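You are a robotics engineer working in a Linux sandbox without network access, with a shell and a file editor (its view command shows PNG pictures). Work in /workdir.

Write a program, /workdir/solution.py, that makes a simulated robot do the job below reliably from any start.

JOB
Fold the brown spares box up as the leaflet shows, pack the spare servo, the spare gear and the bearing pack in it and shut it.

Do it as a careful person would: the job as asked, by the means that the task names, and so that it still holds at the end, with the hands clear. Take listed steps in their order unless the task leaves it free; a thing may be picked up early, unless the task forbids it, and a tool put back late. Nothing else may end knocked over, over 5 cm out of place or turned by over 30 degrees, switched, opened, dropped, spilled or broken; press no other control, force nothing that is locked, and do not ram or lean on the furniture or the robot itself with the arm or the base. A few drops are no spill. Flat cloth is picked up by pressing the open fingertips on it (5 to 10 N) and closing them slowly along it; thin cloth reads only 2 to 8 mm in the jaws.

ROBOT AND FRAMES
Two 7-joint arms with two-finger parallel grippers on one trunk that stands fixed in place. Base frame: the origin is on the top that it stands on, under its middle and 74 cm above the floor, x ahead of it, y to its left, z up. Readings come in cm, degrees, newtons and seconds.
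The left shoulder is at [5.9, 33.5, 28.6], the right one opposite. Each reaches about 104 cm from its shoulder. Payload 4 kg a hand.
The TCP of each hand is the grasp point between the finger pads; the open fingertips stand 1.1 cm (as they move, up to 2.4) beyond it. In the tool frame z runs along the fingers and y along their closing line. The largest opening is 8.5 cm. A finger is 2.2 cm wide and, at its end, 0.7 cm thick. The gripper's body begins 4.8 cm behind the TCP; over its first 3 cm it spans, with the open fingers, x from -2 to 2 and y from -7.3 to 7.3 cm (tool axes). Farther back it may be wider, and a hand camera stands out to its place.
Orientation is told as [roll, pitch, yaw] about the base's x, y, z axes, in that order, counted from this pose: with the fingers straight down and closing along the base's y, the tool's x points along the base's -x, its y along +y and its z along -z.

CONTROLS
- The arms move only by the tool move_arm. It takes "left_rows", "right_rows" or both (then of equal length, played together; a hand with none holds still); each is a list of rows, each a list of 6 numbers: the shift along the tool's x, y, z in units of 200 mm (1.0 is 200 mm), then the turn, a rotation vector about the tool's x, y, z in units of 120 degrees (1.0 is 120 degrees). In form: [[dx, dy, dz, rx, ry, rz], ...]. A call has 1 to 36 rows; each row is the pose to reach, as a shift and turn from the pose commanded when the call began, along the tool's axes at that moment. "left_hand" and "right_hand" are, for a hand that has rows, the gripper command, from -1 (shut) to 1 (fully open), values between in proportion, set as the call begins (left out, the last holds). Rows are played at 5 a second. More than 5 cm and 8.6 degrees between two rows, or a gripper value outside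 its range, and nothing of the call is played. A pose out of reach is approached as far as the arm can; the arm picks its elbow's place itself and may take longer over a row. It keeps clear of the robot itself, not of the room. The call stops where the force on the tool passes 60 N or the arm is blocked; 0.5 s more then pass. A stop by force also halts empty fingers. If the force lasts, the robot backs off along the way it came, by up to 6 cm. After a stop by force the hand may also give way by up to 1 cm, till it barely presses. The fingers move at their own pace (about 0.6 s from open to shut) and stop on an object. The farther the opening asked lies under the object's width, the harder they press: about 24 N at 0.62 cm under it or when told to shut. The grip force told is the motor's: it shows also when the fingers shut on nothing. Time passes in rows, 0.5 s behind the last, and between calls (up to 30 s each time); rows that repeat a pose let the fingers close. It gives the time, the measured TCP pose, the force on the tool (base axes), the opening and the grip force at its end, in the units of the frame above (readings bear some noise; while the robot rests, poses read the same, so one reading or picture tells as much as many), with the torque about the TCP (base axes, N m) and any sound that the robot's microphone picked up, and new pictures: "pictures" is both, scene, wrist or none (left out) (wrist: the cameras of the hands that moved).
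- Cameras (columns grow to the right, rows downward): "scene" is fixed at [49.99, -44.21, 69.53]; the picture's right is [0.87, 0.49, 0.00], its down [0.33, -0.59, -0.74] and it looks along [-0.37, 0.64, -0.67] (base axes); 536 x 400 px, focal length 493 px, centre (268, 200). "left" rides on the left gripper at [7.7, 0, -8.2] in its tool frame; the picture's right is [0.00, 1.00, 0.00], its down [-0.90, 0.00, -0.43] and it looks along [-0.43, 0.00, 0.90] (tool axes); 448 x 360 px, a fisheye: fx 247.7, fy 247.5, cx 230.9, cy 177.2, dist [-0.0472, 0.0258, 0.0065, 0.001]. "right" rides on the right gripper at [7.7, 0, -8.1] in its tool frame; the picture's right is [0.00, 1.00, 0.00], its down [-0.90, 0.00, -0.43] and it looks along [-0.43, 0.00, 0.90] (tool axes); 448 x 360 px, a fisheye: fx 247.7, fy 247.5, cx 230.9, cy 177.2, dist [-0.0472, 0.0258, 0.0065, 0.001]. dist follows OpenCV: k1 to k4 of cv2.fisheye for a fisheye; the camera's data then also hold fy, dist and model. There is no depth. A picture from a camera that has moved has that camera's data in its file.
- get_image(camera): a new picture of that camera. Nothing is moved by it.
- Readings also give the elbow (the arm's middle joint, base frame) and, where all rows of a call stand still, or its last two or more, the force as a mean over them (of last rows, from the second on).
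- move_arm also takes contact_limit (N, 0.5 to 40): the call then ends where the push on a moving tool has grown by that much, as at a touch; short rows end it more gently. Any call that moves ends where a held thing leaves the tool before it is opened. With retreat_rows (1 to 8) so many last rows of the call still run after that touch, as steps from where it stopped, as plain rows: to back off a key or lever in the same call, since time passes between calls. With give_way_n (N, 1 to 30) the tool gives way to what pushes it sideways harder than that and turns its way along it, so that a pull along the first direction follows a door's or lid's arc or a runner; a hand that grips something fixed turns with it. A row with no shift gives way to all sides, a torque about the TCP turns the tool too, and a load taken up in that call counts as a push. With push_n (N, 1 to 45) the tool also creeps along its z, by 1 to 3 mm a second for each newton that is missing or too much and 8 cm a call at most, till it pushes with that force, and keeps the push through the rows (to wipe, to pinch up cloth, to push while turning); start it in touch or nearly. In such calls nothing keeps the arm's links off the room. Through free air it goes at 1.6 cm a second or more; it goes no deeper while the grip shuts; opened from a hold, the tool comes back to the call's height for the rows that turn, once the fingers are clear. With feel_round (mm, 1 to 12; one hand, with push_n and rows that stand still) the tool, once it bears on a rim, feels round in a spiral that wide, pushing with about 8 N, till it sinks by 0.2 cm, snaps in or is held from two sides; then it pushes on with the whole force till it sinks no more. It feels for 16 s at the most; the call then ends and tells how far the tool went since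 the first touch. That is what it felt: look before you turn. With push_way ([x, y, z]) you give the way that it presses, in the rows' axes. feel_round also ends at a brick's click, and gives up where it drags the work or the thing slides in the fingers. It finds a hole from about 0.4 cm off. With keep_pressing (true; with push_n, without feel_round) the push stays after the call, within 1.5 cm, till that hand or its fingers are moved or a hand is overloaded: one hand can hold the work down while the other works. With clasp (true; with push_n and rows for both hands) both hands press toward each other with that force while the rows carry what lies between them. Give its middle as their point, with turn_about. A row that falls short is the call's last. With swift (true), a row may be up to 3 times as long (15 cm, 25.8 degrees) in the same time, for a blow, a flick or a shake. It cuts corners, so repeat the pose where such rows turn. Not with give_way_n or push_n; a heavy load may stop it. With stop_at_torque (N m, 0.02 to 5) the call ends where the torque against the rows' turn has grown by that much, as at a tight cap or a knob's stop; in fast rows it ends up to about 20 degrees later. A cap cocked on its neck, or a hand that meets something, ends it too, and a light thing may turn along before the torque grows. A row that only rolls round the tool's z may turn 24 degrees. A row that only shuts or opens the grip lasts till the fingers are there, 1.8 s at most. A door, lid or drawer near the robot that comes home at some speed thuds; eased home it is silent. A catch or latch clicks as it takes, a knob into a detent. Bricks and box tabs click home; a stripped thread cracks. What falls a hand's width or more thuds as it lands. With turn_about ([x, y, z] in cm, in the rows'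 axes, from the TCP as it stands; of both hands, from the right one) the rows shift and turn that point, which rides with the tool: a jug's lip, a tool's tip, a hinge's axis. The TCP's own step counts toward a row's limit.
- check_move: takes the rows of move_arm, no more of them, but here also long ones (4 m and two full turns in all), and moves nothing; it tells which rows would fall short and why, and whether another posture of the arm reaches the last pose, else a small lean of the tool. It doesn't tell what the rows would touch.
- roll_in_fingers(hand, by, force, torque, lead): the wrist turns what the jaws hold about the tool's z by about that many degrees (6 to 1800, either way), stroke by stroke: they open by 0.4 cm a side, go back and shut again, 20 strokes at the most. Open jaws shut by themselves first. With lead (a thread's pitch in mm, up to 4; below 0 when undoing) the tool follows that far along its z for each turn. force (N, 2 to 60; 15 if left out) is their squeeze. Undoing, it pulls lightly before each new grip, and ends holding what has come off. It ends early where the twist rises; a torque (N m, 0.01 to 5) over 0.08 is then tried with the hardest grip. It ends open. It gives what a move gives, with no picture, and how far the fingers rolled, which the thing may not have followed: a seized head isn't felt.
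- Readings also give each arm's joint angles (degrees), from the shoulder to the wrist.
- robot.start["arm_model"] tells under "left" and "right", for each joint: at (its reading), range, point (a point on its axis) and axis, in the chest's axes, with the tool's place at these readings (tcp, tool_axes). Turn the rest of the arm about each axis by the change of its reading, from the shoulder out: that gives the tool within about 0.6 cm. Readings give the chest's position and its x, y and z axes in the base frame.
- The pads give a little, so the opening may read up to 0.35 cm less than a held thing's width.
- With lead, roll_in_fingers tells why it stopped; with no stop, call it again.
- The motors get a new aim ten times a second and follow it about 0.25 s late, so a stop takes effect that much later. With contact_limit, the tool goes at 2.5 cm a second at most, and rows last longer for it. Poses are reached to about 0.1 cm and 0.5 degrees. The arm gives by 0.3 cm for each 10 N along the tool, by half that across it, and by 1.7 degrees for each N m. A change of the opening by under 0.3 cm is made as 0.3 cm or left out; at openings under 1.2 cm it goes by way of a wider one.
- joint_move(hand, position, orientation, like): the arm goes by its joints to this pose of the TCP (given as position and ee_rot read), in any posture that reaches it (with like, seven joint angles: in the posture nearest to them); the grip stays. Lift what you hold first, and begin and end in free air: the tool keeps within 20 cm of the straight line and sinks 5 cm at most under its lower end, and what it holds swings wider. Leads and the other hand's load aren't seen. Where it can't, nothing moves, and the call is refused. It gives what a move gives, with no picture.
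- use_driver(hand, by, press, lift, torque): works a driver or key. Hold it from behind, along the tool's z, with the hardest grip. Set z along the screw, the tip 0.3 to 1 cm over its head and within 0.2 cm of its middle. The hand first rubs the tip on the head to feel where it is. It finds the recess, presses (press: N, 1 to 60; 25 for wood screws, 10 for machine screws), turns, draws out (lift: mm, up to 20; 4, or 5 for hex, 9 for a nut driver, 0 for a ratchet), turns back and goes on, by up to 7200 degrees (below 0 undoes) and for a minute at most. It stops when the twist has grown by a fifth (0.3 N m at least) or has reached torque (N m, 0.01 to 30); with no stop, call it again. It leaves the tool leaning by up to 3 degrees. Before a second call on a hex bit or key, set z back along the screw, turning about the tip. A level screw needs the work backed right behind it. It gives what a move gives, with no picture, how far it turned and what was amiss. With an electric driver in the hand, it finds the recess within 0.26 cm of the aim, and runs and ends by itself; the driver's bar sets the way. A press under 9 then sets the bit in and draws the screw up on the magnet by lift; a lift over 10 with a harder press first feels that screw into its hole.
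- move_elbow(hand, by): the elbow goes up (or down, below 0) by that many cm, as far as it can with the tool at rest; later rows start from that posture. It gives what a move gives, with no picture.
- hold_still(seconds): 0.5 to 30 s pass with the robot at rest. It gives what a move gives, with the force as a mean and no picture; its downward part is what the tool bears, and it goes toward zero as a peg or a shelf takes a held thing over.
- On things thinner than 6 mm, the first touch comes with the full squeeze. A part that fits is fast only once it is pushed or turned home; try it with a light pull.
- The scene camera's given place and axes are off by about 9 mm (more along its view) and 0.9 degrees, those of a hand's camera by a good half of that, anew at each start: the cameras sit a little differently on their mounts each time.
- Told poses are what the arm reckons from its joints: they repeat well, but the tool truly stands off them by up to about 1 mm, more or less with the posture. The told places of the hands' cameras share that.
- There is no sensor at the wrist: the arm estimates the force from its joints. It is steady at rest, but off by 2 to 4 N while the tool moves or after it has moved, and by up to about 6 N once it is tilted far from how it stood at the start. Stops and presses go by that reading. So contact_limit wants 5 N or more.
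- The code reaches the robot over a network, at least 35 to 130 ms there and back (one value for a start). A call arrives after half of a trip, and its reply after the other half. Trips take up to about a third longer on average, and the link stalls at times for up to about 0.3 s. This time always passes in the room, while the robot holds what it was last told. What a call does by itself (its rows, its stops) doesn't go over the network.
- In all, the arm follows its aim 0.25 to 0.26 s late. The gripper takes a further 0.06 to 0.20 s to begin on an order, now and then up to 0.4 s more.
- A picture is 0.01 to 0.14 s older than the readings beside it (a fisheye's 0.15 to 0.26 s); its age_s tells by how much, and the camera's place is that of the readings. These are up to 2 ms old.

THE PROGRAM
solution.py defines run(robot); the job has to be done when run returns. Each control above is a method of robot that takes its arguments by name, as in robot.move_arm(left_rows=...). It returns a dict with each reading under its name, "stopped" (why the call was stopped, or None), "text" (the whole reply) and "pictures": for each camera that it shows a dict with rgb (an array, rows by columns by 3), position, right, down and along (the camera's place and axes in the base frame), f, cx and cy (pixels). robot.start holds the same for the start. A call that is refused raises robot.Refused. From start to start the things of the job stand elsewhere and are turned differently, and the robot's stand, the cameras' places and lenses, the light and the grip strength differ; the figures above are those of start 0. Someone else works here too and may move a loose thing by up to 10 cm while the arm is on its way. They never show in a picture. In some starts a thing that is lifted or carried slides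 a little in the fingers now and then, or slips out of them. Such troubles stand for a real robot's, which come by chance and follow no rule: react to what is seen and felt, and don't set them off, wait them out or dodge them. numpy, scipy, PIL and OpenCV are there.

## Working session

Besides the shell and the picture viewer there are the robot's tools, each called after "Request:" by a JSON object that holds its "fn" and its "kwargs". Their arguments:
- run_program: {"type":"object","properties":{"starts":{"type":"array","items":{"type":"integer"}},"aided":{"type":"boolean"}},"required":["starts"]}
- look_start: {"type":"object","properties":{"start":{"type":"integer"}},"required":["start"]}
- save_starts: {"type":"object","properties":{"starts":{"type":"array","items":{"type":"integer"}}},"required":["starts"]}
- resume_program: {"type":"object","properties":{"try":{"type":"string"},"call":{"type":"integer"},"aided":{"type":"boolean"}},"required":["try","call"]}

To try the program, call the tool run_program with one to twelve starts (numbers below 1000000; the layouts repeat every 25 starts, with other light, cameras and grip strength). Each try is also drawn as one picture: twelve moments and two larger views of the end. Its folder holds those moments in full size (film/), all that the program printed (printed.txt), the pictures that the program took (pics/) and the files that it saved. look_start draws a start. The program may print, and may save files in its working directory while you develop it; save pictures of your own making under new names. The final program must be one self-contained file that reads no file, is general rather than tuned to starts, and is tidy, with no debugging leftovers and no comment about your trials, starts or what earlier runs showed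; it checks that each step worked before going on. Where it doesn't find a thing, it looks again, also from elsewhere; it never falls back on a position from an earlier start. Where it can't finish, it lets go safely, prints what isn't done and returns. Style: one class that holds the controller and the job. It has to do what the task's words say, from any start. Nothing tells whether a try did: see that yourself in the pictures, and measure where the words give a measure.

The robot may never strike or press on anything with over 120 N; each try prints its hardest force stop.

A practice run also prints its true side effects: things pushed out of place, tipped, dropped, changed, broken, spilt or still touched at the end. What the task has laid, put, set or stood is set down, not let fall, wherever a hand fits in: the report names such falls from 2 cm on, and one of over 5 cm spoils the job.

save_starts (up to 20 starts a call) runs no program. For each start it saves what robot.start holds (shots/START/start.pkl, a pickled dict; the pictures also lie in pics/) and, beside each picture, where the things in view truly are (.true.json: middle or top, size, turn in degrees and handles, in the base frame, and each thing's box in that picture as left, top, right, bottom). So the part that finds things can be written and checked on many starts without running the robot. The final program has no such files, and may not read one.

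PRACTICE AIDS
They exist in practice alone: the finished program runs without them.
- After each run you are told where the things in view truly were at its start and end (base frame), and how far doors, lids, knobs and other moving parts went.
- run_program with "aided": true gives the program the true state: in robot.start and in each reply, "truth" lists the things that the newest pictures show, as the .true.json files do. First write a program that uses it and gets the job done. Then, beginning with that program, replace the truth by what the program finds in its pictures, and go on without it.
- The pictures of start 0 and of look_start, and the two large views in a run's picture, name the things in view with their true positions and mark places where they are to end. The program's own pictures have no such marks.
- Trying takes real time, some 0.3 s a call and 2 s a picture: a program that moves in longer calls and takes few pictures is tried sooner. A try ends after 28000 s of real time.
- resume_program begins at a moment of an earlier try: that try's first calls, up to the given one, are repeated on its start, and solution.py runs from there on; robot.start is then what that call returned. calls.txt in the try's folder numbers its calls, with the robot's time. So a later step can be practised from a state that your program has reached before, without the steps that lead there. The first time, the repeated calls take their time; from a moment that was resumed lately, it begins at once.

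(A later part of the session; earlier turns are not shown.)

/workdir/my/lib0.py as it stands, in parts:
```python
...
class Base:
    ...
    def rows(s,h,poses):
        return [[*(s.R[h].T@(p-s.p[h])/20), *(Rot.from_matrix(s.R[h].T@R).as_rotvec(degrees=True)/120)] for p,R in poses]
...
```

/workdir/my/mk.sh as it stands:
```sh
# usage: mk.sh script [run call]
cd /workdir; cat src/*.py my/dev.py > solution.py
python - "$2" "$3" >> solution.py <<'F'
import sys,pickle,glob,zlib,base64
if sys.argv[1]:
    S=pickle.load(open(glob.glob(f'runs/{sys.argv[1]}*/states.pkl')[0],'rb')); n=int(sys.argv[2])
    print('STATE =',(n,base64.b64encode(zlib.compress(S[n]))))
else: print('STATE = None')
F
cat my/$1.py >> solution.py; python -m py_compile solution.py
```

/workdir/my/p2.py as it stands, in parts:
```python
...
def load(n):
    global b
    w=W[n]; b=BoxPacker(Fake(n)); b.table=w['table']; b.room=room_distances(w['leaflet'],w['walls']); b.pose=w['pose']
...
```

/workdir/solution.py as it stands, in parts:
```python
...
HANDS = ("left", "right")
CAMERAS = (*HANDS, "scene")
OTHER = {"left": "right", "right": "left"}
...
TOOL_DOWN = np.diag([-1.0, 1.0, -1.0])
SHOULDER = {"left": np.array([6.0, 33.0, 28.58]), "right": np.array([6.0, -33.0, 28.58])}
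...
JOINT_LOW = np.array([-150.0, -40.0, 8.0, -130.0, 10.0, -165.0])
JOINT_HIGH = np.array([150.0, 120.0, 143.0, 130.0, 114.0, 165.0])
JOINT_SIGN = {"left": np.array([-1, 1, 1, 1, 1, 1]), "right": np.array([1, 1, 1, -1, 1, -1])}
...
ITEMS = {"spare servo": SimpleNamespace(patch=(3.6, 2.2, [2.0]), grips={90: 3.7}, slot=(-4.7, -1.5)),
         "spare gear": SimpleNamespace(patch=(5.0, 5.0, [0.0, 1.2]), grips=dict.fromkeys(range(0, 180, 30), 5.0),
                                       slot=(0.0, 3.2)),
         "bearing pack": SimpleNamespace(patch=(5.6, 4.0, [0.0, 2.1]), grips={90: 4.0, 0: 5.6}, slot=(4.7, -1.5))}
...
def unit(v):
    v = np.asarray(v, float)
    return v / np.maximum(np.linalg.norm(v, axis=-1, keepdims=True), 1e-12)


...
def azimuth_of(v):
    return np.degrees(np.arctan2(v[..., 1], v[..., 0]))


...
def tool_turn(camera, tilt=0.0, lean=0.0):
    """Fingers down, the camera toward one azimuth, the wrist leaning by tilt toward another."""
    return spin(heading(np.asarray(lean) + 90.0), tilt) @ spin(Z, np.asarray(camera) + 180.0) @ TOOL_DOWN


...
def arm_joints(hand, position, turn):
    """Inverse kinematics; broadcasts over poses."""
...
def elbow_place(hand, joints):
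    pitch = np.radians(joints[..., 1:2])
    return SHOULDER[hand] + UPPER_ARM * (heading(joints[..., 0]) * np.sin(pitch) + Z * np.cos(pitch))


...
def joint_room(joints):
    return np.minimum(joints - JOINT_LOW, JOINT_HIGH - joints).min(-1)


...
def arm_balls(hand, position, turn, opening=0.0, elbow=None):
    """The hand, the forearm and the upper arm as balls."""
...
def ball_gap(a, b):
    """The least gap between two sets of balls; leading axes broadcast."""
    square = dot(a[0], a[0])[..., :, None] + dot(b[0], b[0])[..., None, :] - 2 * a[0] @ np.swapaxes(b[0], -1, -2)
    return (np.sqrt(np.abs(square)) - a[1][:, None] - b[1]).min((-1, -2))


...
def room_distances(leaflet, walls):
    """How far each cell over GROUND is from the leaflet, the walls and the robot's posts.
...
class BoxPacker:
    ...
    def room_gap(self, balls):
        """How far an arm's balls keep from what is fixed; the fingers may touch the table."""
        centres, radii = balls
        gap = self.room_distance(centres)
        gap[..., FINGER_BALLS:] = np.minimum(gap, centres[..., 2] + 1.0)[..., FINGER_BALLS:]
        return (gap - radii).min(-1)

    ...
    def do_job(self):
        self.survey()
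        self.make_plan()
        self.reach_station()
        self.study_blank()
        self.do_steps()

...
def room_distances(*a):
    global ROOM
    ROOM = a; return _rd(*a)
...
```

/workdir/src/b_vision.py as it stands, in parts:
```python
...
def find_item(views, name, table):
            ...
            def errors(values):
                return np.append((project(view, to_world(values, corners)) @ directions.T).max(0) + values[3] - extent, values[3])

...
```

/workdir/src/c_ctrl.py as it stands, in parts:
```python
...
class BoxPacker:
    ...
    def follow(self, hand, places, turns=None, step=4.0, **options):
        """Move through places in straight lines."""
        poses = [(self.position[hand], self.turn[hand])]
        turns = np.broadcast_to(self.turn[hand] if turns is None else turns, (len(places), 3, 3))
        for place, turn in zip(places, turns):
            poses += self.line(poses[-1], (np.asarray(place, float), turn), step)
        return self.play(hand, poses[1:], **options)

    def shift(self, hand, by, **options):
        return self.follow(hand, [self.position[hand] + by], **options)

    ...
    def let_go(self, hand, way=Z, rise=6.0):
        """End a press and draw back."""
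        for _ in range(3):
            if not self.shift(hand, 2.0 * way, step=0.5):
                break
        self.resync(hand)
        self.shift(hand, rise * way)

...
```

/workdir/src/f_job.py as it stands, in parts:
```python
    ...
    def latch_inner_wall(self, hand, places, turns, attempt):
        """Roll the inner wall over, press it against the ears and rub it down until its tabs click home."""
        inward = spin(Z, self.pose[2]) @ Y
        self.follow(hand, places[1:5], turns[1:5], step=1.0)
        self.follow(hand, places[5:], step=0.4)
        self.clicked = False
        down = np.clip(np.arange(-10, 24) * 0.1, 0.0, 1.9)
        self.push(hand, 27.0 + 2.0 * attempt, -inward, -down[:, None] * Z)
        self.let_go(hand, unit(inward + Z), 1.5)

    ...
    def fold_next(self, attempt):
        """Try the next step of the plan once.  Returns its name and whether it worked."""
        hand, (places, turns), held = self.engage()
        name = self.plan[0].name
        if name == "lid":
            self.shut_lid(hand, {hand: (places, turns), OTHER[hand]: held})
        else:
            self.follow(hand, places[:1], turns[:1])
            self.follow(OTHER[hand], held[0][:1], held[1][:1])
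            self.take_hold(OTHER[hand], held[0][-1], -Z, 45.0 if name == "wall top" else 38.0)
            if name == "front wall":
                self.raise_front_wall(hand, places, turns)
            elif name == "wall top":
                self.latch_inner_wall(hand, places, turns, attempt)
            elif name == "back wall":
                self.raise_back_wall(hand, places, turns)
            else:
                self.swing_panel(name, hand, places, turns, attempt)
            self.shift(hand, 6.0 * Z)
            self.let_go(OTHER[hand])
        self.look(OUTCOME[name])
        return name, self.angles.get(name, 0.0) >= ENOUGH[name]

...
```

```bash
cd /workdir && sed -i 's/to_world(values, corners)/to_world(values[:3], corners)/' src/b_vision.py && cat > my/mock.py <<'E'
import pickle,time,sys,glob,traceback
exec(compile(''.join(open(f).read() for f in sorted(glob.glob('src/*.py'))),'solution.py','exec'))
np.set_printoptions(suppress=True,linewidth=200,precision=0)
W=pickle.load(open('my/world.pkl','rb'))
class Mock:
    class Refused(Exception): pass
    def __init__(s,n):
        s.start=pickle.load(open(f'shots/{n}/start.pkl','rb')); s.P={}; s.op={h:8.5 for h in HANDS}; s.t=0; s.n=0; s.width=0.29; s.minroom=99
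        for h in HANDS:
            d=(np.array(s.start[h+'_position'])-SHOULDER[h])*[1,1,0]; p=SHOULDER[h]*[1,1,0]+np.clip(np.linalg.norm(d),32,40)*unit(d)+44*Z
            s.P[h]=(p,tool_turn(azimuth_of(d)))
        s.start=s.read()
    def read(s,stopped=None):
        o=dict(t=s.t,stopped=stopped,text=''); s.n+=1
        for h,(p,R) in s.P.items():
            q=arm_joints(h,p,R)
            o.update({h+'_position':p,h+'_ee_rot':Rotation.from_matrix(R@TOOL_DOWN.T).as_euler('xyz',degrees=True),h+'_opening':s.op[h],h+'_wrist_force':[0,0,0],h+'_elbow':elbow_place(h,q),h+'_joint angles':np.insert(q*JOINT_SIGN[h],2,0)})
        return o
    def hold_still(s,seconds): s.t+=seconds; return s.read()
    def move_arm(s,**k):
        h='left' if 'left_rows' in k else 'right'; rows=np.array(k[h+'_rows']); p,R=s.P[h]; assert 1<=len(rows)<=36
        d=np.diff(np.vstack([np.zeros(6),rows]),axis=0); assert np.linalg.norm(d[:,:3],axis=1).max()*20<=5.0
        rot=Rotation.from_rotvec(np.vstack([np.zeros(3),rows[:,3:]*120]),degrees=True); assert np.degrees((rot[:-1].inv()*rot[1:]).magnitude().max())<8.6
        if h+'_hand' in k: s.op[h]=max((k[h+'_hand']+1)*4.25,s.width)
        st=None
        if k.get('contact_limit',99)<6: rows=rows[:max(1,len(rows)*8//18)]; st='as was asked'
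        P=p+20*rows[:,:3]@R.T; RR=R@rot[1:len(rows)+1].as_matrix(); q=arm_joints(h,P,RR); B=arm_balls(h,P,RR,s.op[h])
        o=OTHER[h]; g=ball_gap(B,arm_balls(o,*s.P[o],s.op[o])).min(); j=joint_room(q).min(); r=s.b.room_gap(B).min()
        if j<-1.5 or g<0.5 or r<0.3: print('   WARN',s.where,h,'joint',round(j),np.minimum(q-JOINT_LOW,JOINT_HIGH-q).min(0).argmin(),'gap',round(g,1),'room',round(r,1),[f.name for f in traceback.extract_stack()[-6:-1]])
        s.P[h]=(P[-1],RR[-1]); s.t+=0.2*len(rows)+0.6; return s.read(st)
class B(BoxPacker):
    def survey(s):
        w=s.w; s.table=w['table']; s.room=room_distances(w['leaflet'],w['walls']); s.pose=w['pose']; s.items={k:v.copy() for k,v in w['items'].items() if np.isfinite(v).all()}; s.items['spare gear'][2]=0
    def shoot(s,c=CAMERAS): s.robot.t+=0.5; return [0]
    def views_of(s,x): return x
    def calibrate(s,v,p): s.robot.ncal=len(v)
    def see_items(s,v): return list(ITEMS)
    def look(s,outcome=None): s.angles={**s.angles,**(outcome or {})}
    def fold_next(s,a): s.robot.where=s.plan[0].name; return super().fold_next(a)
    def park(s,h): s.parks+=1; super().park(h)
    def tow(s,g): s.tows+=1; s.robot.where='tow'; super().tow(g)
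    def choose_grasp(s,name,*a):
        c=super().choose_grasp(name,*a); s.c=c
        if c: s.robot.width=s.grasps[name].widths[c[1]]
        return c
    def carry(s,name,*a):
        s.robot.where=name; p=s.items[name]; r=super().carry(name,*a); s.robot.width=0.29
        if r: s.items[name]=s.c[2]
        s.log+=f' {name.split()[1]}{p[:2]}->'+(f'{s.c[0][0]}{s.c[2][:2]}' if r else 'NONE'); return r
for n in map(int,sys.argv[1:]):
    m=Mock(n); b=B(m); m.b=b; m.where=''; m.ncal=0; b.w=W[n]; b.parks=b.tows=0; b.log=''; t0=time.time()
    try: b.do_job(); r='ok'
    except Unfinished as e: r=f'FAIL {m.where}: {e} {[f.name for f in traceback.extract_tb(e.__traceback__)[2:]]}'
    print(n,r,f't={m.t:.0f} calls={m.n} cpu={time.time()-t0:.0f} parks={b.parks} tows={b.tows} cal={m.ncal}',b.log,flush=True)
E
sh my/mk.sh jt; export OMP_NUM_THREADS=1; (timeout 550 python my/mock.py 22 > my/o1.txt 2>&1 &  timeout 550 python my/mock.py 23 > my/o2.txt 2>&1; wait); cat my/o1.txt my/o2.txt | cut -c1-300
```

```text
   WARN wall top right joint 10 4 gap 0.3 room 3.8 ['fold_next', 'fold_next', 'latch_inner_wall', 'push', 'play']
   WARN wall top right joint 10 4 gap 0.2 room 4.1 ['latch_inner_wall', 'let_go', 'shift', 'follow', 'play']
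   WARN wall top left joint 25 4 gap -0.8 room 3.9 ['fold_next', 'let_go', 'shift', 'follow', 'play']
   WARN right lid wing right joint 27 2 gap 0.5 room 3.8 ['fold_next', 'engage', 'go', 'travel', 'play']
22 ok t=888 calls=355 cpu=33 parks=7 tows=3 cal=7  pack[26. 18.]->r[ 2. 14.] servo[ 25. -60.]->r[22.  3.] gear[ 26. -52.]->r[28.  1.] pack[ 2. 14.]->r[26. -5.]
23 ok t=949 calls=389 cpu=16 parks=9 tows=7 cal=7  pack[ 25. -17.]->l[42. 38.] servo[17. 43.]->l[ 32. -39.] gear[15. 54.]->l[ 32. -32.] pack[42. 38.]->l[ 39. -32.]
```

```bash
cd /workdir && python - <<'E'
s=open('src/f_job.py').read()
s=s.replace('''            self.shift(hand, 6.0 * Z)
            self.let_go(OTHER[hand])
''','''            height = max(self.position[hand][2] + 4.0, 9.5)
            self.follow(hand, [np.append(place[:2], height) for place in (self.position[hand], places[0])])
            self.let_go(OTHER[hand])
''')
s=s.replace("self.let_go(hand, unit(inward + Z), 1.5)","self.let_go(hand, unit(inward + 2.0 * Z), 0.5)")
open('src/f_job.py','w').write(s)
E
sh my/mk.sh jt; export OMP_NUM_THREADS=1; (python my/mock.py 0 1 2 3 4 5 6 7 8 9 10 11 14 16 > my/o1.txt 2>&1 &) 
```

```text
(no output)
```

Request:
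{"fn": "run_program", "kwargs": {"starts": [22], "aided": true}}

```text
start 22: the program ran to its end; ended at 862 s after 489 calls; force stops 1, the hardest at 61 N; side effects: none; picture: runs/057_start22/film.png
truly, at the start (base frame, cm): brown spares box middle [25.5, -21.3, 0.2], turned 12.0 degrees; spare servo middle [25.2, -60.3, 1.0], turned 97.0 degrees; brown spares box inside top [25.4, -21.1, 0.3], turned 12.0 degrees; spare gear middle [26.5, -52.2, 1.0], turned 30.0 degrees; bearing pack middle [26.1, 18.0, 1.1], turned -119.0 degrees; brown spares box inner wall middle [28.7, -36.5, 0.2], turned to 0.0 degrees (shut 90.0, open 0.0); brown spares box right front ear middle [39.4, -28.8, 0.2], turned to -0.0 degrees (shut 90.0, open 0.0); brown spares box wall top middle [28.1, -33.8, 0.2], turned to -0.0 degrees (shut 90.0, open 0.0); brown spares box front wall middle [27.5, -31.1, 0.2], turned to -0.0 degrees (shut 90.0, open 0.0); brown spares box right back ear middle [35.2, -9.0, 0.2], turned to 0.0 degrees (shut 90.0, open 0.0); brown spares box right lid wing middle [32.1, 0.5, 0.2], turned to 0.0 degrees (shut 90.0, open 0.0); brown spares box right side middle [37.3, -18.8, 0.2], turned to 0.0 degrees (shut 90.0, open 0.0); brown spares box left front ear middle [15.8, -33.8, 0.2], turned to -0.0 degrees (shut 90.0, open 0.0); brown spares box back wall middle [23.4, -11.4, 0.2], turned to -0.0 degrees (shut 90.0, open 0.0); brown spares box lid middle [21.4, -2.1, 0.2], turned to 0.0 degrees (shut 90.0, open 0.0)
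truly, at the end (base frame, cm): brown spares box middle [32.0, -3.9, 0.2], turned 13.0 degrees; spare servo middle [25.2, -60.3, 1.0], turned 97.0 degrees; brown spares box inside top [31.9, -3.8, 0.3], turned 13.0 degrees; spare gear middle [26.5, -52.2, 1.0], turned 30.0 degrees; bearing pack middle [2.0, 14.0, 1.1], turned -60.0 degrees; brown spares box inner wall middle [35.0, -17.3, 3.8], turned to 53.6 degrees (shut 90.0, open 0.0); brown spares box wall top middle [34.8, -16.3, 1.4], turned to 6.0 degrees (shut 90.0, open 0.0); brown spares box right back ear middle [37.4, 4.8, 2.9], turned to 89.4 degrees (shut 90.0, open 0.0); brown spares box back wall middle [29.8, 5.9, 0.2], turned to -0.0 degrees (shut 90.0, open 0.0); brown spares box left back ear middle [23.3, 1.6, 2.9], turned to 89.3 degrees (shut 90.0, open 0.0); brown spares box front wall middle [34.2, -13.7, 0.7], turned to 13.4 degrees (shut 90.0, open 0.0); brown spares box left front ear middle [26.7, -12.7, 2.9], turned to 87.9 degrees (shut 90.0, open 0.0); brown spares box right front ear middle [40.5, -9.6, 2.9], turned to 88.1 degrees (shut 90.0, open 0.0); brown spares box right side middle [41.7, -1.7, 2.6], turned to 83.2 degrees (shut 90.0, open 0.0); brown spares box left side middle [22.3, -6.1, 2.5], turned to 82.4 degrees (shut 90.0, open 0.0); brown spares box lid middle [27.7, 15.2, 0.2], turned to 0.0 degrees (shut 90.0, open 0.0)
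truly, parts that move: brown spares box inner wall turns from 90 (shut) to 0 (open) degrees: 0 at the start, 0 to 120.2 on the way, 53.6 at the end; brown spares box right front ear turns from 90 (shut) to 0 (open) degrees: -0 at the start, -10.4 to 152.8 on the way, 88.1 at the end; brown spares box wall top turns from 90 (shut) to 0 (open) degrees: -0 at the start, -1.2 to 33.5 on the way, 6 at the end; brown spares box front wall turns from 90 (shut) to 0 (open) degrees: -0 at the start, -12 to 91 on the way, 13.4 at the end; brown spares box right back ear turns from 90 (shut) to 0 (open) degrees: 0 at the start, -10.4 to 151 on the way, 89.4 at the end; brown spares box right lid wing turns from 90 (shut) to 0 (open) degrees: 0 at the start, 0 to 0.3 on the way, 0.3 at the end; brown spares box right side turns from 90 (shut) to 0 (open) degrees: 0 at the start, 0 to 139.5 on the way, 83.2 at the end; brown spares box left front ear turns from 90 (shut) to 0 (open) degrees: -0 at the start, -7.2 to 152 on the way, 87.9 at the end
20 (right hand): the arm was blocked (hand on something outside); the commanded pose is now the measured one
  top right [-2.4 -5.4  3.4] j3 -25.8
  look 227 [33.5 -3.2 18. ] err [-0.04, -0.07, -0.0] f250 m3 {'lfe': (80, 13)} 
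== 227 left front ear t=454
  tow 245 [34. -3. 18.] -> [31.4 -3.4 12.1] goal [31. -3. 12.]
    259 STOP stopped in row 20 (right hand): the arm was blocked (hand on something outside); the commanded pose is now the measured one
  top right [-1.4 -4.7  0.5] j3 -24.5
  look 269 [31.2 -2.3 10. ] err [-0.07, -0.13, -0.03] f340 m4 {'lfe': (35, 35)} 1
== 269 left front ear t=522
  top right [ 0.2 -1.8 -1. ] j3 -23.5
  look 293 [31.2 -2.3 10. ] err [-0.13, -0.09, -0.43] f322 m7 {'lfe': (90, 91)} 1
== 293 left back ear t=562
  top right [ 0.3 -1.3 -1.4] j3 -35.5
  look 319 [31.2 -2.4 10. ] err [-0.08, 0.01, -0.56] f352 m6 {'lbe': (93, 90)} 1
== 319 inner wall t=608
  top right [ 2.1 -5.4  0.7] j3 -29.0
  look 344 [31.2 -2.3 10. ] err [0.0, -0.17, -0.67] f247 m4 {'iw': (67, 67)} 1
== 344 front wall t=643
  look 371 [31.3 -2.4 10. ] err [-0.04, -0.03, -0.6] f294 m3 {'iw': (32, 34), 'fw': (51, 50)} 
== 371 wall top t=682
    386 STOP stopped in row 21 (right hand): the force on the tool passed its limit at 61 N (the readings are from after the stop); the commanded pose is now the m
  look 396 [32.4 -8.6 12. ] err [-0.66, 3.52, -0.1] f95 m68 {'iw': (90, 68), 'rfe': (90, 88), 'wt': (90, 14), 'fw': (86, 52), 'rs': (86, 84), 'lfe': (90, 88), 'ls': (82, 83)} 
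== 396 wall top t=720
  tow 414 [32. -9. 12.] -> [31.4 -3.5 11.8] goal [31. -3. 12.]
  look 439 [31.7 -3.6 12. ] err [-0.04, -0.03, -0.18] f180 m0 {'iw': (90, 54), 'rfe': (90, 88), 'wt': (91, 7), 'fw': (91, 19), 'rs': (75, 83), 'lfe': (87, 88), 'ls': (84, 82)} 
== 439 wall top t=790
  look 464 [31.8 -3.7 12. ] err [0.06, -0.09, 0.42] f210 m0 {'iw': (53, 54), 'rfe': (88, 88), 'wt': (8, 6), 'fw': (20, 20), 'rs': (78, 83), 'lfe': (88, 88), 'ls': (83, 82)} 
== 464 wall top t=826
  look 489 [32.  -3.9 13. ] err [0.03, -0.05, -0.3] f192 m0 {'iw': (54, 54), 'rfe': (88, 88), 'wt': (5, 6), 'fw': (14, 13), 'rs': (77, 83), 'lfe': (88, 88), 'ls': (84, 82)} 
UNFINISHED the wall top did not stay folded 489
  File "solution.py", line 1795, in dev_run
    try: body(b); print('FINISHED')
         ~~~~^^^
  File "solution.py", line 1687, in do_job
    self.do_steps()
    ~~~~~~~~~~~~~^^
  File "solution.py", line 1702, in do_steps
    raise Unfinished(f"the {name} did not stay folded")

t=862 calls=489 real=458
```

```bash
cd /workdir; wc -l src/*; cat my/o1.txt | tail -60; cat my/mk.sh; cat src/a_geom.py
```

```text
  294 src/a_geom.py
  253 src/b_moves.py
  347 src/b_vision.py
  238 src/c_ctrl.py
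  167 src/d_plan.py
  129 src/e_see.py
  276 src/f_job.py
 1704 total
   WARN wall top right joint 5 4 gap 0.3 room 3.8 ['fold_next', 'fold_next', 'latch_inner_wall', 'push', 'play']
   WARN wall top right joint 6 4 gap 0.3 room 4.1 ['latch_inner_wall', 'let_go', 'shift', 'follow', 'play']
0 ok t=920 calls=367 cpu=23 parks=10 tows=4 cal=7  servo[ 17. -14.]->l[ -6. -14.] servo[ -6. -14.]->l[ 17. -20.] gear[  4. -12.]->l[ 22. -16.] pack[18. 61.]->l[ 26. -21.]
1 FAIL tow: the right arm finds no clear way ['do_steps', 'fold_next', 'fold_next', 'engage', 'reach_station', 'tow', 'tow', 'make_room', 'park', 'park', 'travel'] t=208 calls=73 cpu=21 parks=3 tows=2 cal=7  servo[ 5. 15.]->r[ 38. -50.] gear[19. 13.]->r[ 50. -50.]
2 ok t=952 calls=371 cpu=21 parks=9 tows=5 cal=7  pack[ 16. -24.]->l[26. 42.] servo[16. 43.]->l[ 27. -18.] gear[ 8. 56.]->l[ 28. -25.] pack[26. 42.]->l[ 21. -26.]
3 FAIL spare gear: the right arm finds no clear way ['reach_station', 'clear_items', 'carry', 'carry', 'make_room', 'park', 'park', 'travel'] t=33 calls=17 cpu=20 parks=1 tows=0 cal=0  servo[  6. -22.]->r[-10. -22.]
4 ok t=965 calls=386 cpu=41 parks=14 tows=5 cal=7  pack[30. 10.]->r[ 2. 14.] servo[ 24. -64.]->r[21.  3.] gear[ -1. -62.]->r[27.  1.] pack[ 2. 14.]->r[26. -5.]
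   WARN wall top left joint 11 4 gap 0.3 room 3.8 ['fold_next', 'fold_next', 'latch_inner_wall', 'push', 'play']
   WARN wall top left joint 12 4 gap 0.3 room 4.2 ['latch_inner_wall', 'let_go', 'shift', 'follow', 'play']
5 ok t=893 calls=367 cpu=28 parks=9 tows=3 cal=7  servo[33. 15.]->r[ 2. 14.] gear[11. 25.]->r[ 26. -46.] servo[ 2. 14.]->r[43. 19.] gear[ 26. -46.]->r[36. 19.] pack[ 23. -56.]->r[36. 26.]
6 FAIL tow: the right arm finds no clear way ['do_steps', 'fold_next', 'fold_next', 'engage', 'reach_station', 'tow', 'tow', 'make_room', 'park', 'park', 'travel'] t=190 calls=78 cpu=15 parks=4 tows=1 cal=7  servo[24. 17.]->r[-2. 18.] gear[7. 9.]->r[ 38. -42.] pack[ 22. -44.]->r[ 26. -50.]
7 FAIL tow: the right arm finds no clear way ['reach_station', 'tow', 'tow', 'go', 'travel'] t=63 calls=30 cpu=22 parks=1 tows=1 cal=0  servo[ 27. -15.]->r[-14. -22.] gear[ 12. -16.]->l[-18.  58.]
   WARN wall top right joint 11 4 gap 0.3 room 4.4 ['fold_next', 'let_go', 'shift', 'follow', 'play']
8 ok t=832 calls=339 cpu=35 parks=9 tows=1 cal=7  gear[ 25. -13.]->l[ 14. -18.] servo[ 29. -24.]->l[28.  5.] gear[ 14. -18.]->l[32.  9.] pack[21. 68.]->l[37.  5.]
9 ok t=817 calls=326 cpu=25 parks=5 tows=2 cal=7  servo[ 26. -52.]->r[24. -2.] gear[ 22. -61.]->r[30.  1.] pack[ 9. 15.]->r[33. -5.]
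10 ok t=1051 calls=406 cpu=34 parks=12 tows=5 cal=7  servo[ 0. 18.]->r[ 34. -54.] gear[10. 24.]->r[ 22. -50.] servo[ 34. -54.]->r[22. 27.] gear[ 22. -50.]->r[29. 28.] pack[ 20. -61.]->r[29. 21.]
11 ok t=964 calls=407 cpu=16 parks=11 tows=6 cal=7  servo[32. 42.]->l[22. 66.] gear[22. 40.]->l[10. 58.] pack[ 13. -22.]->r[ 22. -26.] servo[22. 66.]->l[22. 28.] gear[10. 58.]->l[28. 31.] pack[ 22. -26.]->l[30. 25.]
14 FAIL left lid wing: the right arm finds no clear way ['do_steps', 'fold_next', 'fold_next', 'engage', 'go', 'park', 'park', 'travel'] t=599 calls=254 cpu=9 parks=5 tows=3 cal=7  servo[48. 51.]->l[58. 62.] gear[25. 58.]->l[42. 70.]
16 FAIL bearing pack: the right arm finds no clear way ['reach_station', 'clear_items', 'carry', 'carry', 'go', 'travel'] t=54 calls=35 cpu=16 parks=1 tows=0 cal=0  servo[32. 63.]->l[42. 70.] gear[47. 58.]->l[50. 62.]
# usage: mk.sh script [run call]
cd /workdir; cat src/*.py my/dev.py > solution.py
python - "$2" "$3" >> solution.py <<'F'
import sys,pickle,glob,zlib,base64
if sys.argv[1]:
    S=pickle.load(open(glob.glob(f'runs/{sys.argv[1]}*/states.pkl')[0],'rb')); n=int(sys.argv[2])
    print('STATE =',(n,base64.b64encode(zlib.compress(S[n]))))
else: print('STATE = None')
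F
cat my/$1.py >> solution.py; python -m py_compile solution.py
"""Fold the spares box, pack the servo, the gear and the bearing pack in it, and shut it.

Lengths are in cm, angles in degrees, forces in newtons.  The box frame has its origin under the
middle of the box's floor, x toward the right side wall, y toward the lid and z up.
"""
from types import SimpleNamespace

import cv2
import numpy as np
from scipy.ndimage import map_coordinates
from scipy.optimize import least_squares
from scipy.spatial.distance import cdist
from scipy.spatial.transform import Rotation

HANDS = ("left", "right")
CAMERAS = (*HANDS, "scene")
OTHER = {"left": "right", "right": "left"}
X, Y, Z = np.eye(3)

# ------------------------------------------------------------------------------------ the robot
TOOL_DOWN = np.diag([-1.0, 1.0, -1.0])
SHOULDER = {"left": np.array([6.0, 33.0, 28.58]), "right": np.array([6.0, -33.0, 28.58])}
UPPER_ARM, FOREARM, WRIST = 42.08, 31.43, 30.95
# The arm is planned with its elbow upright, which leaves six joints.
JOINT_LOW = np.array([-150.0, -40.0, 8.0, -130.0, 10.0, -165.0])
JOINT_HIGH = np.array([150.0, 120.0, 143.0, 130.0, 114.0, 165.0])
JOINT_SIGN = {"left": np.array([-1, 1, 1, 1, 1, 1]), "right": np.array([1, 1, 1, -1, 1, -1])}
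TIP = 2.38                                  # shut fingertips, beyond the TCP
LENS = np.array([7.7, 0.0, -8.15])          # the hand camera in the tool frame
LENS_AXES = np.array([[0.0, 1.0, 0.0], [-0.902, 0.0, -0.431], [-0.431, 0.0, 0.902]])
# The fixed parts of the robot, as capsules: one end, the other end, radius.
POSTS = [((6, 33, 0), (6, 33, 29), 5.2), ((6, -33, 0), (6, -33, 29), 5.2), ((0, 0, 0), (0, 0, 3), 5.3),
         ((-7, 0, 9.5), (5.5, 0, 9.5), 3.0), ((0, 0, 10), (-13, 0, 80), 2.0)]
FINGER_BALLS = 4                            # how many of an arm's balls are its fingers
HAND_MARGIN = (4.5, 1.2)                    # what the two arms should keep apart, and must

# How far a camera may sit off its told place and axes.
MOUNT_ERROR = {"scene": [0.7, 0.7, 1.2, 0.7, 0.7, 0.7], "left": [0.35] * 6, "right": [0.35] * 6}
EASEL_SLOPE = 0.57                          # how far the leaflet leans back for each cm of height
TABLE_COLOUR = np.array([83.0, 128.0, 117.0])
# The level of the table top, in cells of 1 cm.
GROUND = np.stack(np.meshgrid(np.arange(-70.0, 110.0), np.arange(-110.0, 110.0), [0.0], indexing="ij"), -1)[:, :, 0]

# ------------------------------------------------------------------------------------ the items
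# patch: length, width and heights of the coloured part; grips: azimuth of the jaws -> width between
# them; slot: its place on the box's floor.
ITEMS = {"spare servo": SimpleNamespace(patch=(3.6, 2.2, [2.0]), grips={90: 3.7}, slot=(-4.7, -1.5)),
         "spare gear": SimpleNamespace(patch=(5.0, 5.0, [0.0, 1.2]), grips=dict.fromkeys(range(0, 180, 30), 5.0),
                                       slot=(0.0, 3.2)),
         "bearing pack": SimpleNamespace(patch=(5.6, 4.0, [0.0, 2.1]), grips={90: 4.0, 0: 5.6}, slot=(4.7, -1.5))}
ITEM_RADIUS = 3.4

# -------------------------------------------------------------------------------------- the box
CARD = 0.3
BRACE = np.array([0.0, 0.31, -0.951])       # the way to press on the front wall's top


def _mirrored(outline):
    return outline + [(-x, y) for x, y in outline[::-1]]


def _panels():
    """The flat blank: name -> (parent, a point of the crease, outward direction, outline)."""
    panels = {
        "floor": (None, None, None, _mirrored([(9.65, -7.65), (9.65, 7.65)])),
        "front wall": ("floor", (0, -7.65), -Y, _mirrored([(9.8, -12.46), (9.8, -7.65)])),
        "wall top": ("front wall", (0, -12.46), -Y, _mirrored([(9.8, -13.09), (9.8, -12.46)])),
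        "inner wall": ("wall top", (0, -13.09), -Y, _mirrored([(9.1, -17.7), (9.45, -13.09)])),
        "back wall": ("floor", (0, 7.65), Y, _mirrored([(9.8, 7.65), (9.8, 12.47)])),
        "lid": ("back wall", (0, 12.47), Y, _mirrored([(9.35, 12.47), (9.35, 26.79)])),
        "lid flap": ("lid", (0, 26.79), Y, _mirrored([(8.8, 26.79), (7.65, 30.7)])),
    }
    for side, s in (("right", 1), ("left", -1)):
        for name, parent, crease, outward, outline in (
                ("side", "floor", (9.65, 0), s * X, [(9.65, -7.33), (14.45, -7.33), (14.45, 7.33), (9.65, 7.33)]),
                ("front ear", side + " side", (12, -7.33), -Y,
                 [(10, -13.3), (13.3, -13.3), (14.3, -11.4), (14.3, -7.33), (10, -7.33)]),
                ("back ear", side + " side", (12, 7.33), Y,
                 [(10, 7.33), (14.3, 7.33), (14.3, 10.8), (13.4, 12.85), (10, 12.85)]),
                ("lid wing", "lid", (9.2, 20), s * X,
                 [(9.2, 13.0), (10.8, 13.4), (12.1, 14.4), (12.95, 15.7), (13.25, 17.3), (13.25, 24.5), (9.2, 26.0)])):
            panels[f"{side} {name}"] = (parent, (s * crease[0], crease[1]), outward,
                                        [(s * x, y) for x, y in outline[::s]])
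    return panels


PANELS = _panels()

# The steps of the folding, each named after its crease; those of one stage go in any order.
STAGES = [["right side", "left side"], ["right front ear", "left front ear", "right back ear", "left back ear"],
          ["inner wall"], ["front wall"], ["wall top"], ["right lid wing", "left lid wing", "lid flap"],
          ["back wall"], ["lid"]]
# The angles to which the card springs back after each step.
OUTCOME = {**{name: {name: 85.0} for name in STAGES[0]}, **{name: {name: 93.0} for name in STAGES[1]},
           "inner wall": {"inner wall": 68.0}, "front wall": {"front wall": 50.0, "inner wall": 35.0},
           "wall top": dict.fromkeys(["front wall", "wall top", "inner wall", *STAGES[0], *STAGES[1][:2]], 90.0),
           "right lid wing": {"right lid wing": 93.0}, "left lid wing": {"left lid wing": 93.0},
           "lid flap": {"lid flap": 46.0}, "back wall": {"back wall": 39.0, "lid": 10.0},
           "lid": dict.fromkeys(["back wall", "lid", "lid flap", *STAGES[1][2:]], 90.0)}
# A step has worked if its crease stays at this angle or more.
ENOUGH = {**dict.fromkeys(STAGES[0], 74.0), **dict.fromkeys(STAGES[1], 82.0), "inner wall": 52.0, "front wall": 35.0,
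          "wall top": 70.0, "right lid wing": 86.0, "left lid wing": 86.0, "lid flap": 28.0, "back wall": 27.0, "lid": 82.0}
FAIR_COST = 8.0                             # a step that costs less is worth doing without moving the box
# Panels that are lifted by their edge: where on the crease, their width, and how far they are overbent.
CREASES = {"right side": ((9.65, 0.0), 4.8, 141.0), "left side": ((-9.65, 0.0), 4.8, 141.0),
           "inner wall": ((0.0, -13.09), 4.61, 130.0), "lid flap": ((0.0, 26.79), 3.91, 100.0),
           "right lid wing": ((9.2, 21.0), 4.05, 159.0), "left lid wing": ((-9.2, 21.0), 4.05, 159.0)}


# ------------------------------------------------------------------------------------- geometry
def unit(v):
    v = np.asarray(v, float)
    return v / np.maximum(np.linalg.norm(v, axis=-1, keepdims=True), 1e-12)


def wrap(angle):
    return (angle + 180.0) % 360.0 - 180.0


def heading(azimuth):
    a = np.radians(azimuth)
    return np.stack([np.cos(a), np.sin(a), np.zeros_like(a)], -1)


def azimuth_of(v):
    return np.degrees(np.arctan2(v[..., 1], v[..., 0]))


def dot(a, b):
    return np.einsum("...i,...i", a, b)


def spin(axis, angle):
    """Rotation matrices about unit axes; both arguments broadcast."""
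    vector = np.asarray(axis, float) * np.radians(np.asarray(angle, float))[..., None]
    return Rotation.from_rotvec(vector.reshape(-1, 3)).as_matrix().reshape(vector.shape[:-1] + (3, 3))


def tool_turn(camera, tilt=0.0, lean=0.0):
    """Fingers down, the camera toward one azimuth, the wrist leaning by tilt toward another."""
    return spin(heading(np.asarray(lean) + 90.0), tilt) @ spin(Z, np.asarray(camera) + 180.0) @ TOOL_DOWN


def to_world(pose, points):
    """A thing's own points in the base frame; its pose is (x, y, yaw).  Both arguments broadcast."""
    (x0, y0, yaw), (x, y, z) = (np.moveaxis(np.asarray(v, float), -1, 0) for v in (pose, points))
    cos, sin = np.cos(np.radians(yaw)), np.sin(np.radians(yaw))
    return np.stack(np.broadcast_arrays(x0 + cos * x - sin * y, y0 + sin * x + cos * y, z), -1)


def to_local(pose, points):
    return (np.asarray(points, float) - [pose[0], pose[1], 0.0]) @ spin(Z, pose[2])


def fold(angles):
    """Each panel's (rotation, shift) from the flat blank into the box frame."""
    placed = {}
    for name, (parent, crease, outward, _) in PANELS.items():
        if parent is None:
            placed[name] = (np.eye(3), np.zeros(3))
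            continue
        rot, shift = placed[parent]
        a = np.radians(angles.get(name, 0.0))
        turn = (np.eye(3) + np.sin(a) * (np.outer(Z, outward) - np.outer(outward, Z))
                + (np.cos(a) - 1) * (np.outer(Z, Z) + np.outer(outward, outward)))
        pivot = np.array([*crease, CARD / 2])
        placed[name] = (rot @ turn, rot @ (pivot - turn @ pivot) + shift)
    return placed


def on_panel(angles, name, x, y, z=CARD / 2):
    """Where a point of the flat blank lies in the box frame."""
    rot, shift = fold(angles)[name]
    return rot @ [x, y, z] + shift


def card_distance(points, angles):
    """Distance from box-frame points to the nearest panel that stands off the table."""
    best = np.full(points.shape[:-1], 99.0)
    for name, (rot, shift) in fold(angles).items():
        outline = np.array(PANELS[name][3])
        if (outline @ rot[2, :2] + shift[2]).max() > 1.0:
            low, high = np.append(outline.min(0), 0.0), np.append(outline.max(0), CARD)
            flat = (points - shift) @ rot
            best = np.minimum(best, np.linalg.norm(flat - np.clip(flat, low, high), axis=-1))
    return best


def segment_distance(points, a, b):
    a, b = np.asarray(a, float), np.asarray(b, float)
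    t = np.clip((points - a) @ (b - a) / ((b - a) @ (b - a)), 0.0, 1.0)
    return np.linalg.norm(points - a - t[..., None] * (b - a), axis=-1)


def arm_joints(hand, position, turn):
    """Inverse kinematics; broadcasts over poses."""
    d = position - WRIST * turn[..., 2] - SHOULDER[hand]
    span = np.sqrt(dot(d, d))
    lift = np.arccos(np.clip((UPPER_ARM ** 2 + span ** 2 - FOREARM ** 2) / (2 * UPPER_ARM * span), -1, 1))
    bend = np.arccos(np.clip((span ** 2 - UPPER_ARM ** 2 - FOREARM ** 2) / (2 * UPPER_ARM * FOREARM), -1, 1))
    swing, pitch = np.arctan2(d[..., 1], d[..., 0]), np.arccos(d[..., 2] / span) - lift
    out = heading(np.degrees(swing))
    side = out[..., [1, 0, 2]] * [-1, 1, 0]
    sin, cos = np.sin(pitch + bend)[..., None], np.cos(pitch + bend)[..., None]
    forearm, under = sin * out + cos * Z, cos * out - sin * Z
    x, y, z = np.moveaxis(turn, -1, 0)
    return np.degrees(np.stack([swing, pitch, bend, np.arctan2(dot(side, z), dot(under, z)),
                                np.arccos(np.clip(dot(forearm, z), -1, 1)),
                                np.arctan2(-dot(forearm, y), dot(forearm, x))], -1))


def elbow_place(hand, joints):
    pitch = np.radians(joints[..., 1:2])
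    return SHOULDER[hand] + UPPER_ARM * (heading(joints[..., 0]) * np.sin(pitch) + Z * np.cos(pitch))


def arm_pose(hand, joints):
    """Forward kinematics; broadcasts over joint sets."""
    forearm = spin(Z, joints[..., 0]) @ spin(Y, joints[..., 1] + joints[..., 2])
    turn = forearm @ spin(Z, joints[..., 3]) @ spin(Y, joints[..., 4]) @ spin(Z, joints[..., 5] + 180.0)
    return elbow_place(hand, joints) + FOREARM * forearm[..., 2] + WRIST * turn[..., 2], turn


def joint_room(joints):
    return np.minimum(joints - JOINT_LOW, JOINT_HIGH - joints).min(-1)


def tip_length(opening):
    return float(np.interp(opening, [0, 2.1, 4.2, 6.4, 8.5], [TIP, 2.40, 2.21, 1.79, 1.07]))


def hand_balls(position, turn, opening=0.0):
    """The hand as balls, fingers first: centres and radii."""
    half, tip, part = opening / 2, tip_length(opening), opening / 8.5
    pairs = [(half + 0.3, tip - 1.1, 1.1), (half + 0.3, tip - 2.9, 1.15), (half + 1.4, tip - 4.9, 1.5),
             (3.2 + 3.2 * part, -4.0 - 1.6 * part, 1.5), (5.0 + 1.4 * part, -5.9 - 2.2 * part, 1.6),
             (1.0 + 1.6 * part, -5.2, 1.9), (2.0, -7.6, 2.7)]
    balls = [(0, s * y, z, r) for y, z, r in pairs for s in (1, -1)]
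    balls += [(-4, 0, -10, 2.6), (8.3, 0, -9.8, 2.2), (5.3, 0, -11.5, 1.3),
              (6.3, 2.8, -15.2, 2.3), (6.3, -2.8, -15.2, 2.3), (6.3, 0, -15.2, 2.3),
              (0, 0, -12, 4.1), (0, 0, -15.5, 4.1), (0, 0, -19, 4.1), (0, 0, -23, 4.3), (0, 0, -27, 4.7),
              (0, 0, -WRIST, 5.5)]
    balls = np.array(balls, float)
    return position[..., None, :] + balls[:, :3] @ np.swapaxes(turn, -1, -2), balls[:, 3]


def arm_balls(hand, position, turn, opening=0.0, elbow=None):
    """The hand, the forearm and the upper arm as balls."""
    centres, radii = hand_balls(position, turn, opening)
    if elbow is None:
        elbow = elbow_place(hand, arm_joints(hand, position, turn))
    wrist, elbow = centres[..., -1:, :], elbow[..., None, :]
    fore = wrist + np.linspace(0.2, 1, 5)[:, None] * (elbow - wrist)
    upper = elbow + np.linspace(0.16, 0.64, 4)[:, None] * (SHOULDER[hand] - elbow)
    return np.concatenate([centres, fore, upper], -2), np.concatenate([radii, [4.8] * 4, [6.0], [5.2] * 4])


def post_balls():
    balls = [(np.array(a) + t * (np.array(b) - a), radius) for a, b, radius in POSTS
             for t in np.linspace(0, 1, int(np.linalg.norm(np.array(b) - a) / radius) + 2)]
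    return np.array([centre for centre, _ in balls]), np.array([radius for _, radius in balls])


def ball_gap(a, b):
    """The least gap between two sets of balls; leading axes broadcast."""
    square = dot(a[0], a[0])[..., :, None] + dot(b[0], b[0])[..., None, :] - 2 * a[0] @ np.swapaxes(b[0], -1, -2)
    return (np.sqrt(np.abs(square)) - a[1][:, None] - b[1]).min((-1, -2))


def leaflet_distance(pose, points):
    """Distance to the leaflet, an easel that faces along its -y."""
    x, y, z = np.moveaxis(to_local(pose, points), -1, 0)
    before = (EASEL_SLOPE * z - y - 9.65) / np.hypot(1.0, EASEL_SLOPE)
    outside = np.stack([np.abs(x) - 21.0, np.maximum(np.maximum(y - 9.65, z - 26.5), before)], -1)
    return np.linalg.norm(np.maximum(outside, 0.0), axis=-1) + np.minimum(outside.max(-1), 0.0)


def room_distances(leaflet, walls):
    """How far each cell over GROUND is from the leaflet, the walls and the robot's posts.

    The lowest level leaves the posts out, since flat card can lie under them.
    """
    levels = []
    for z in range(80):
        points = GROUND + z * Z
        gaps = [leaflet_distance(leaflet, points), *((points - point) @ inward for point, inward in walls)]
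        gaps += [segment_distance(points, a, b) - radius for a, b, radius in POSTS if z]
        levels.append(np.min(gaps, 0).astype(np.float32))
    return np.stack(levels, -1)


def shortfall(value, wanted, least):
    """A cost that grows as a margin falls under what is wanted, and is infinite under the least."""
    return np.where(value < least, np.inf, 6.0 * np.clip((wanted - value) / (wanted - least), 0.0, 1.0) ** 2)
```

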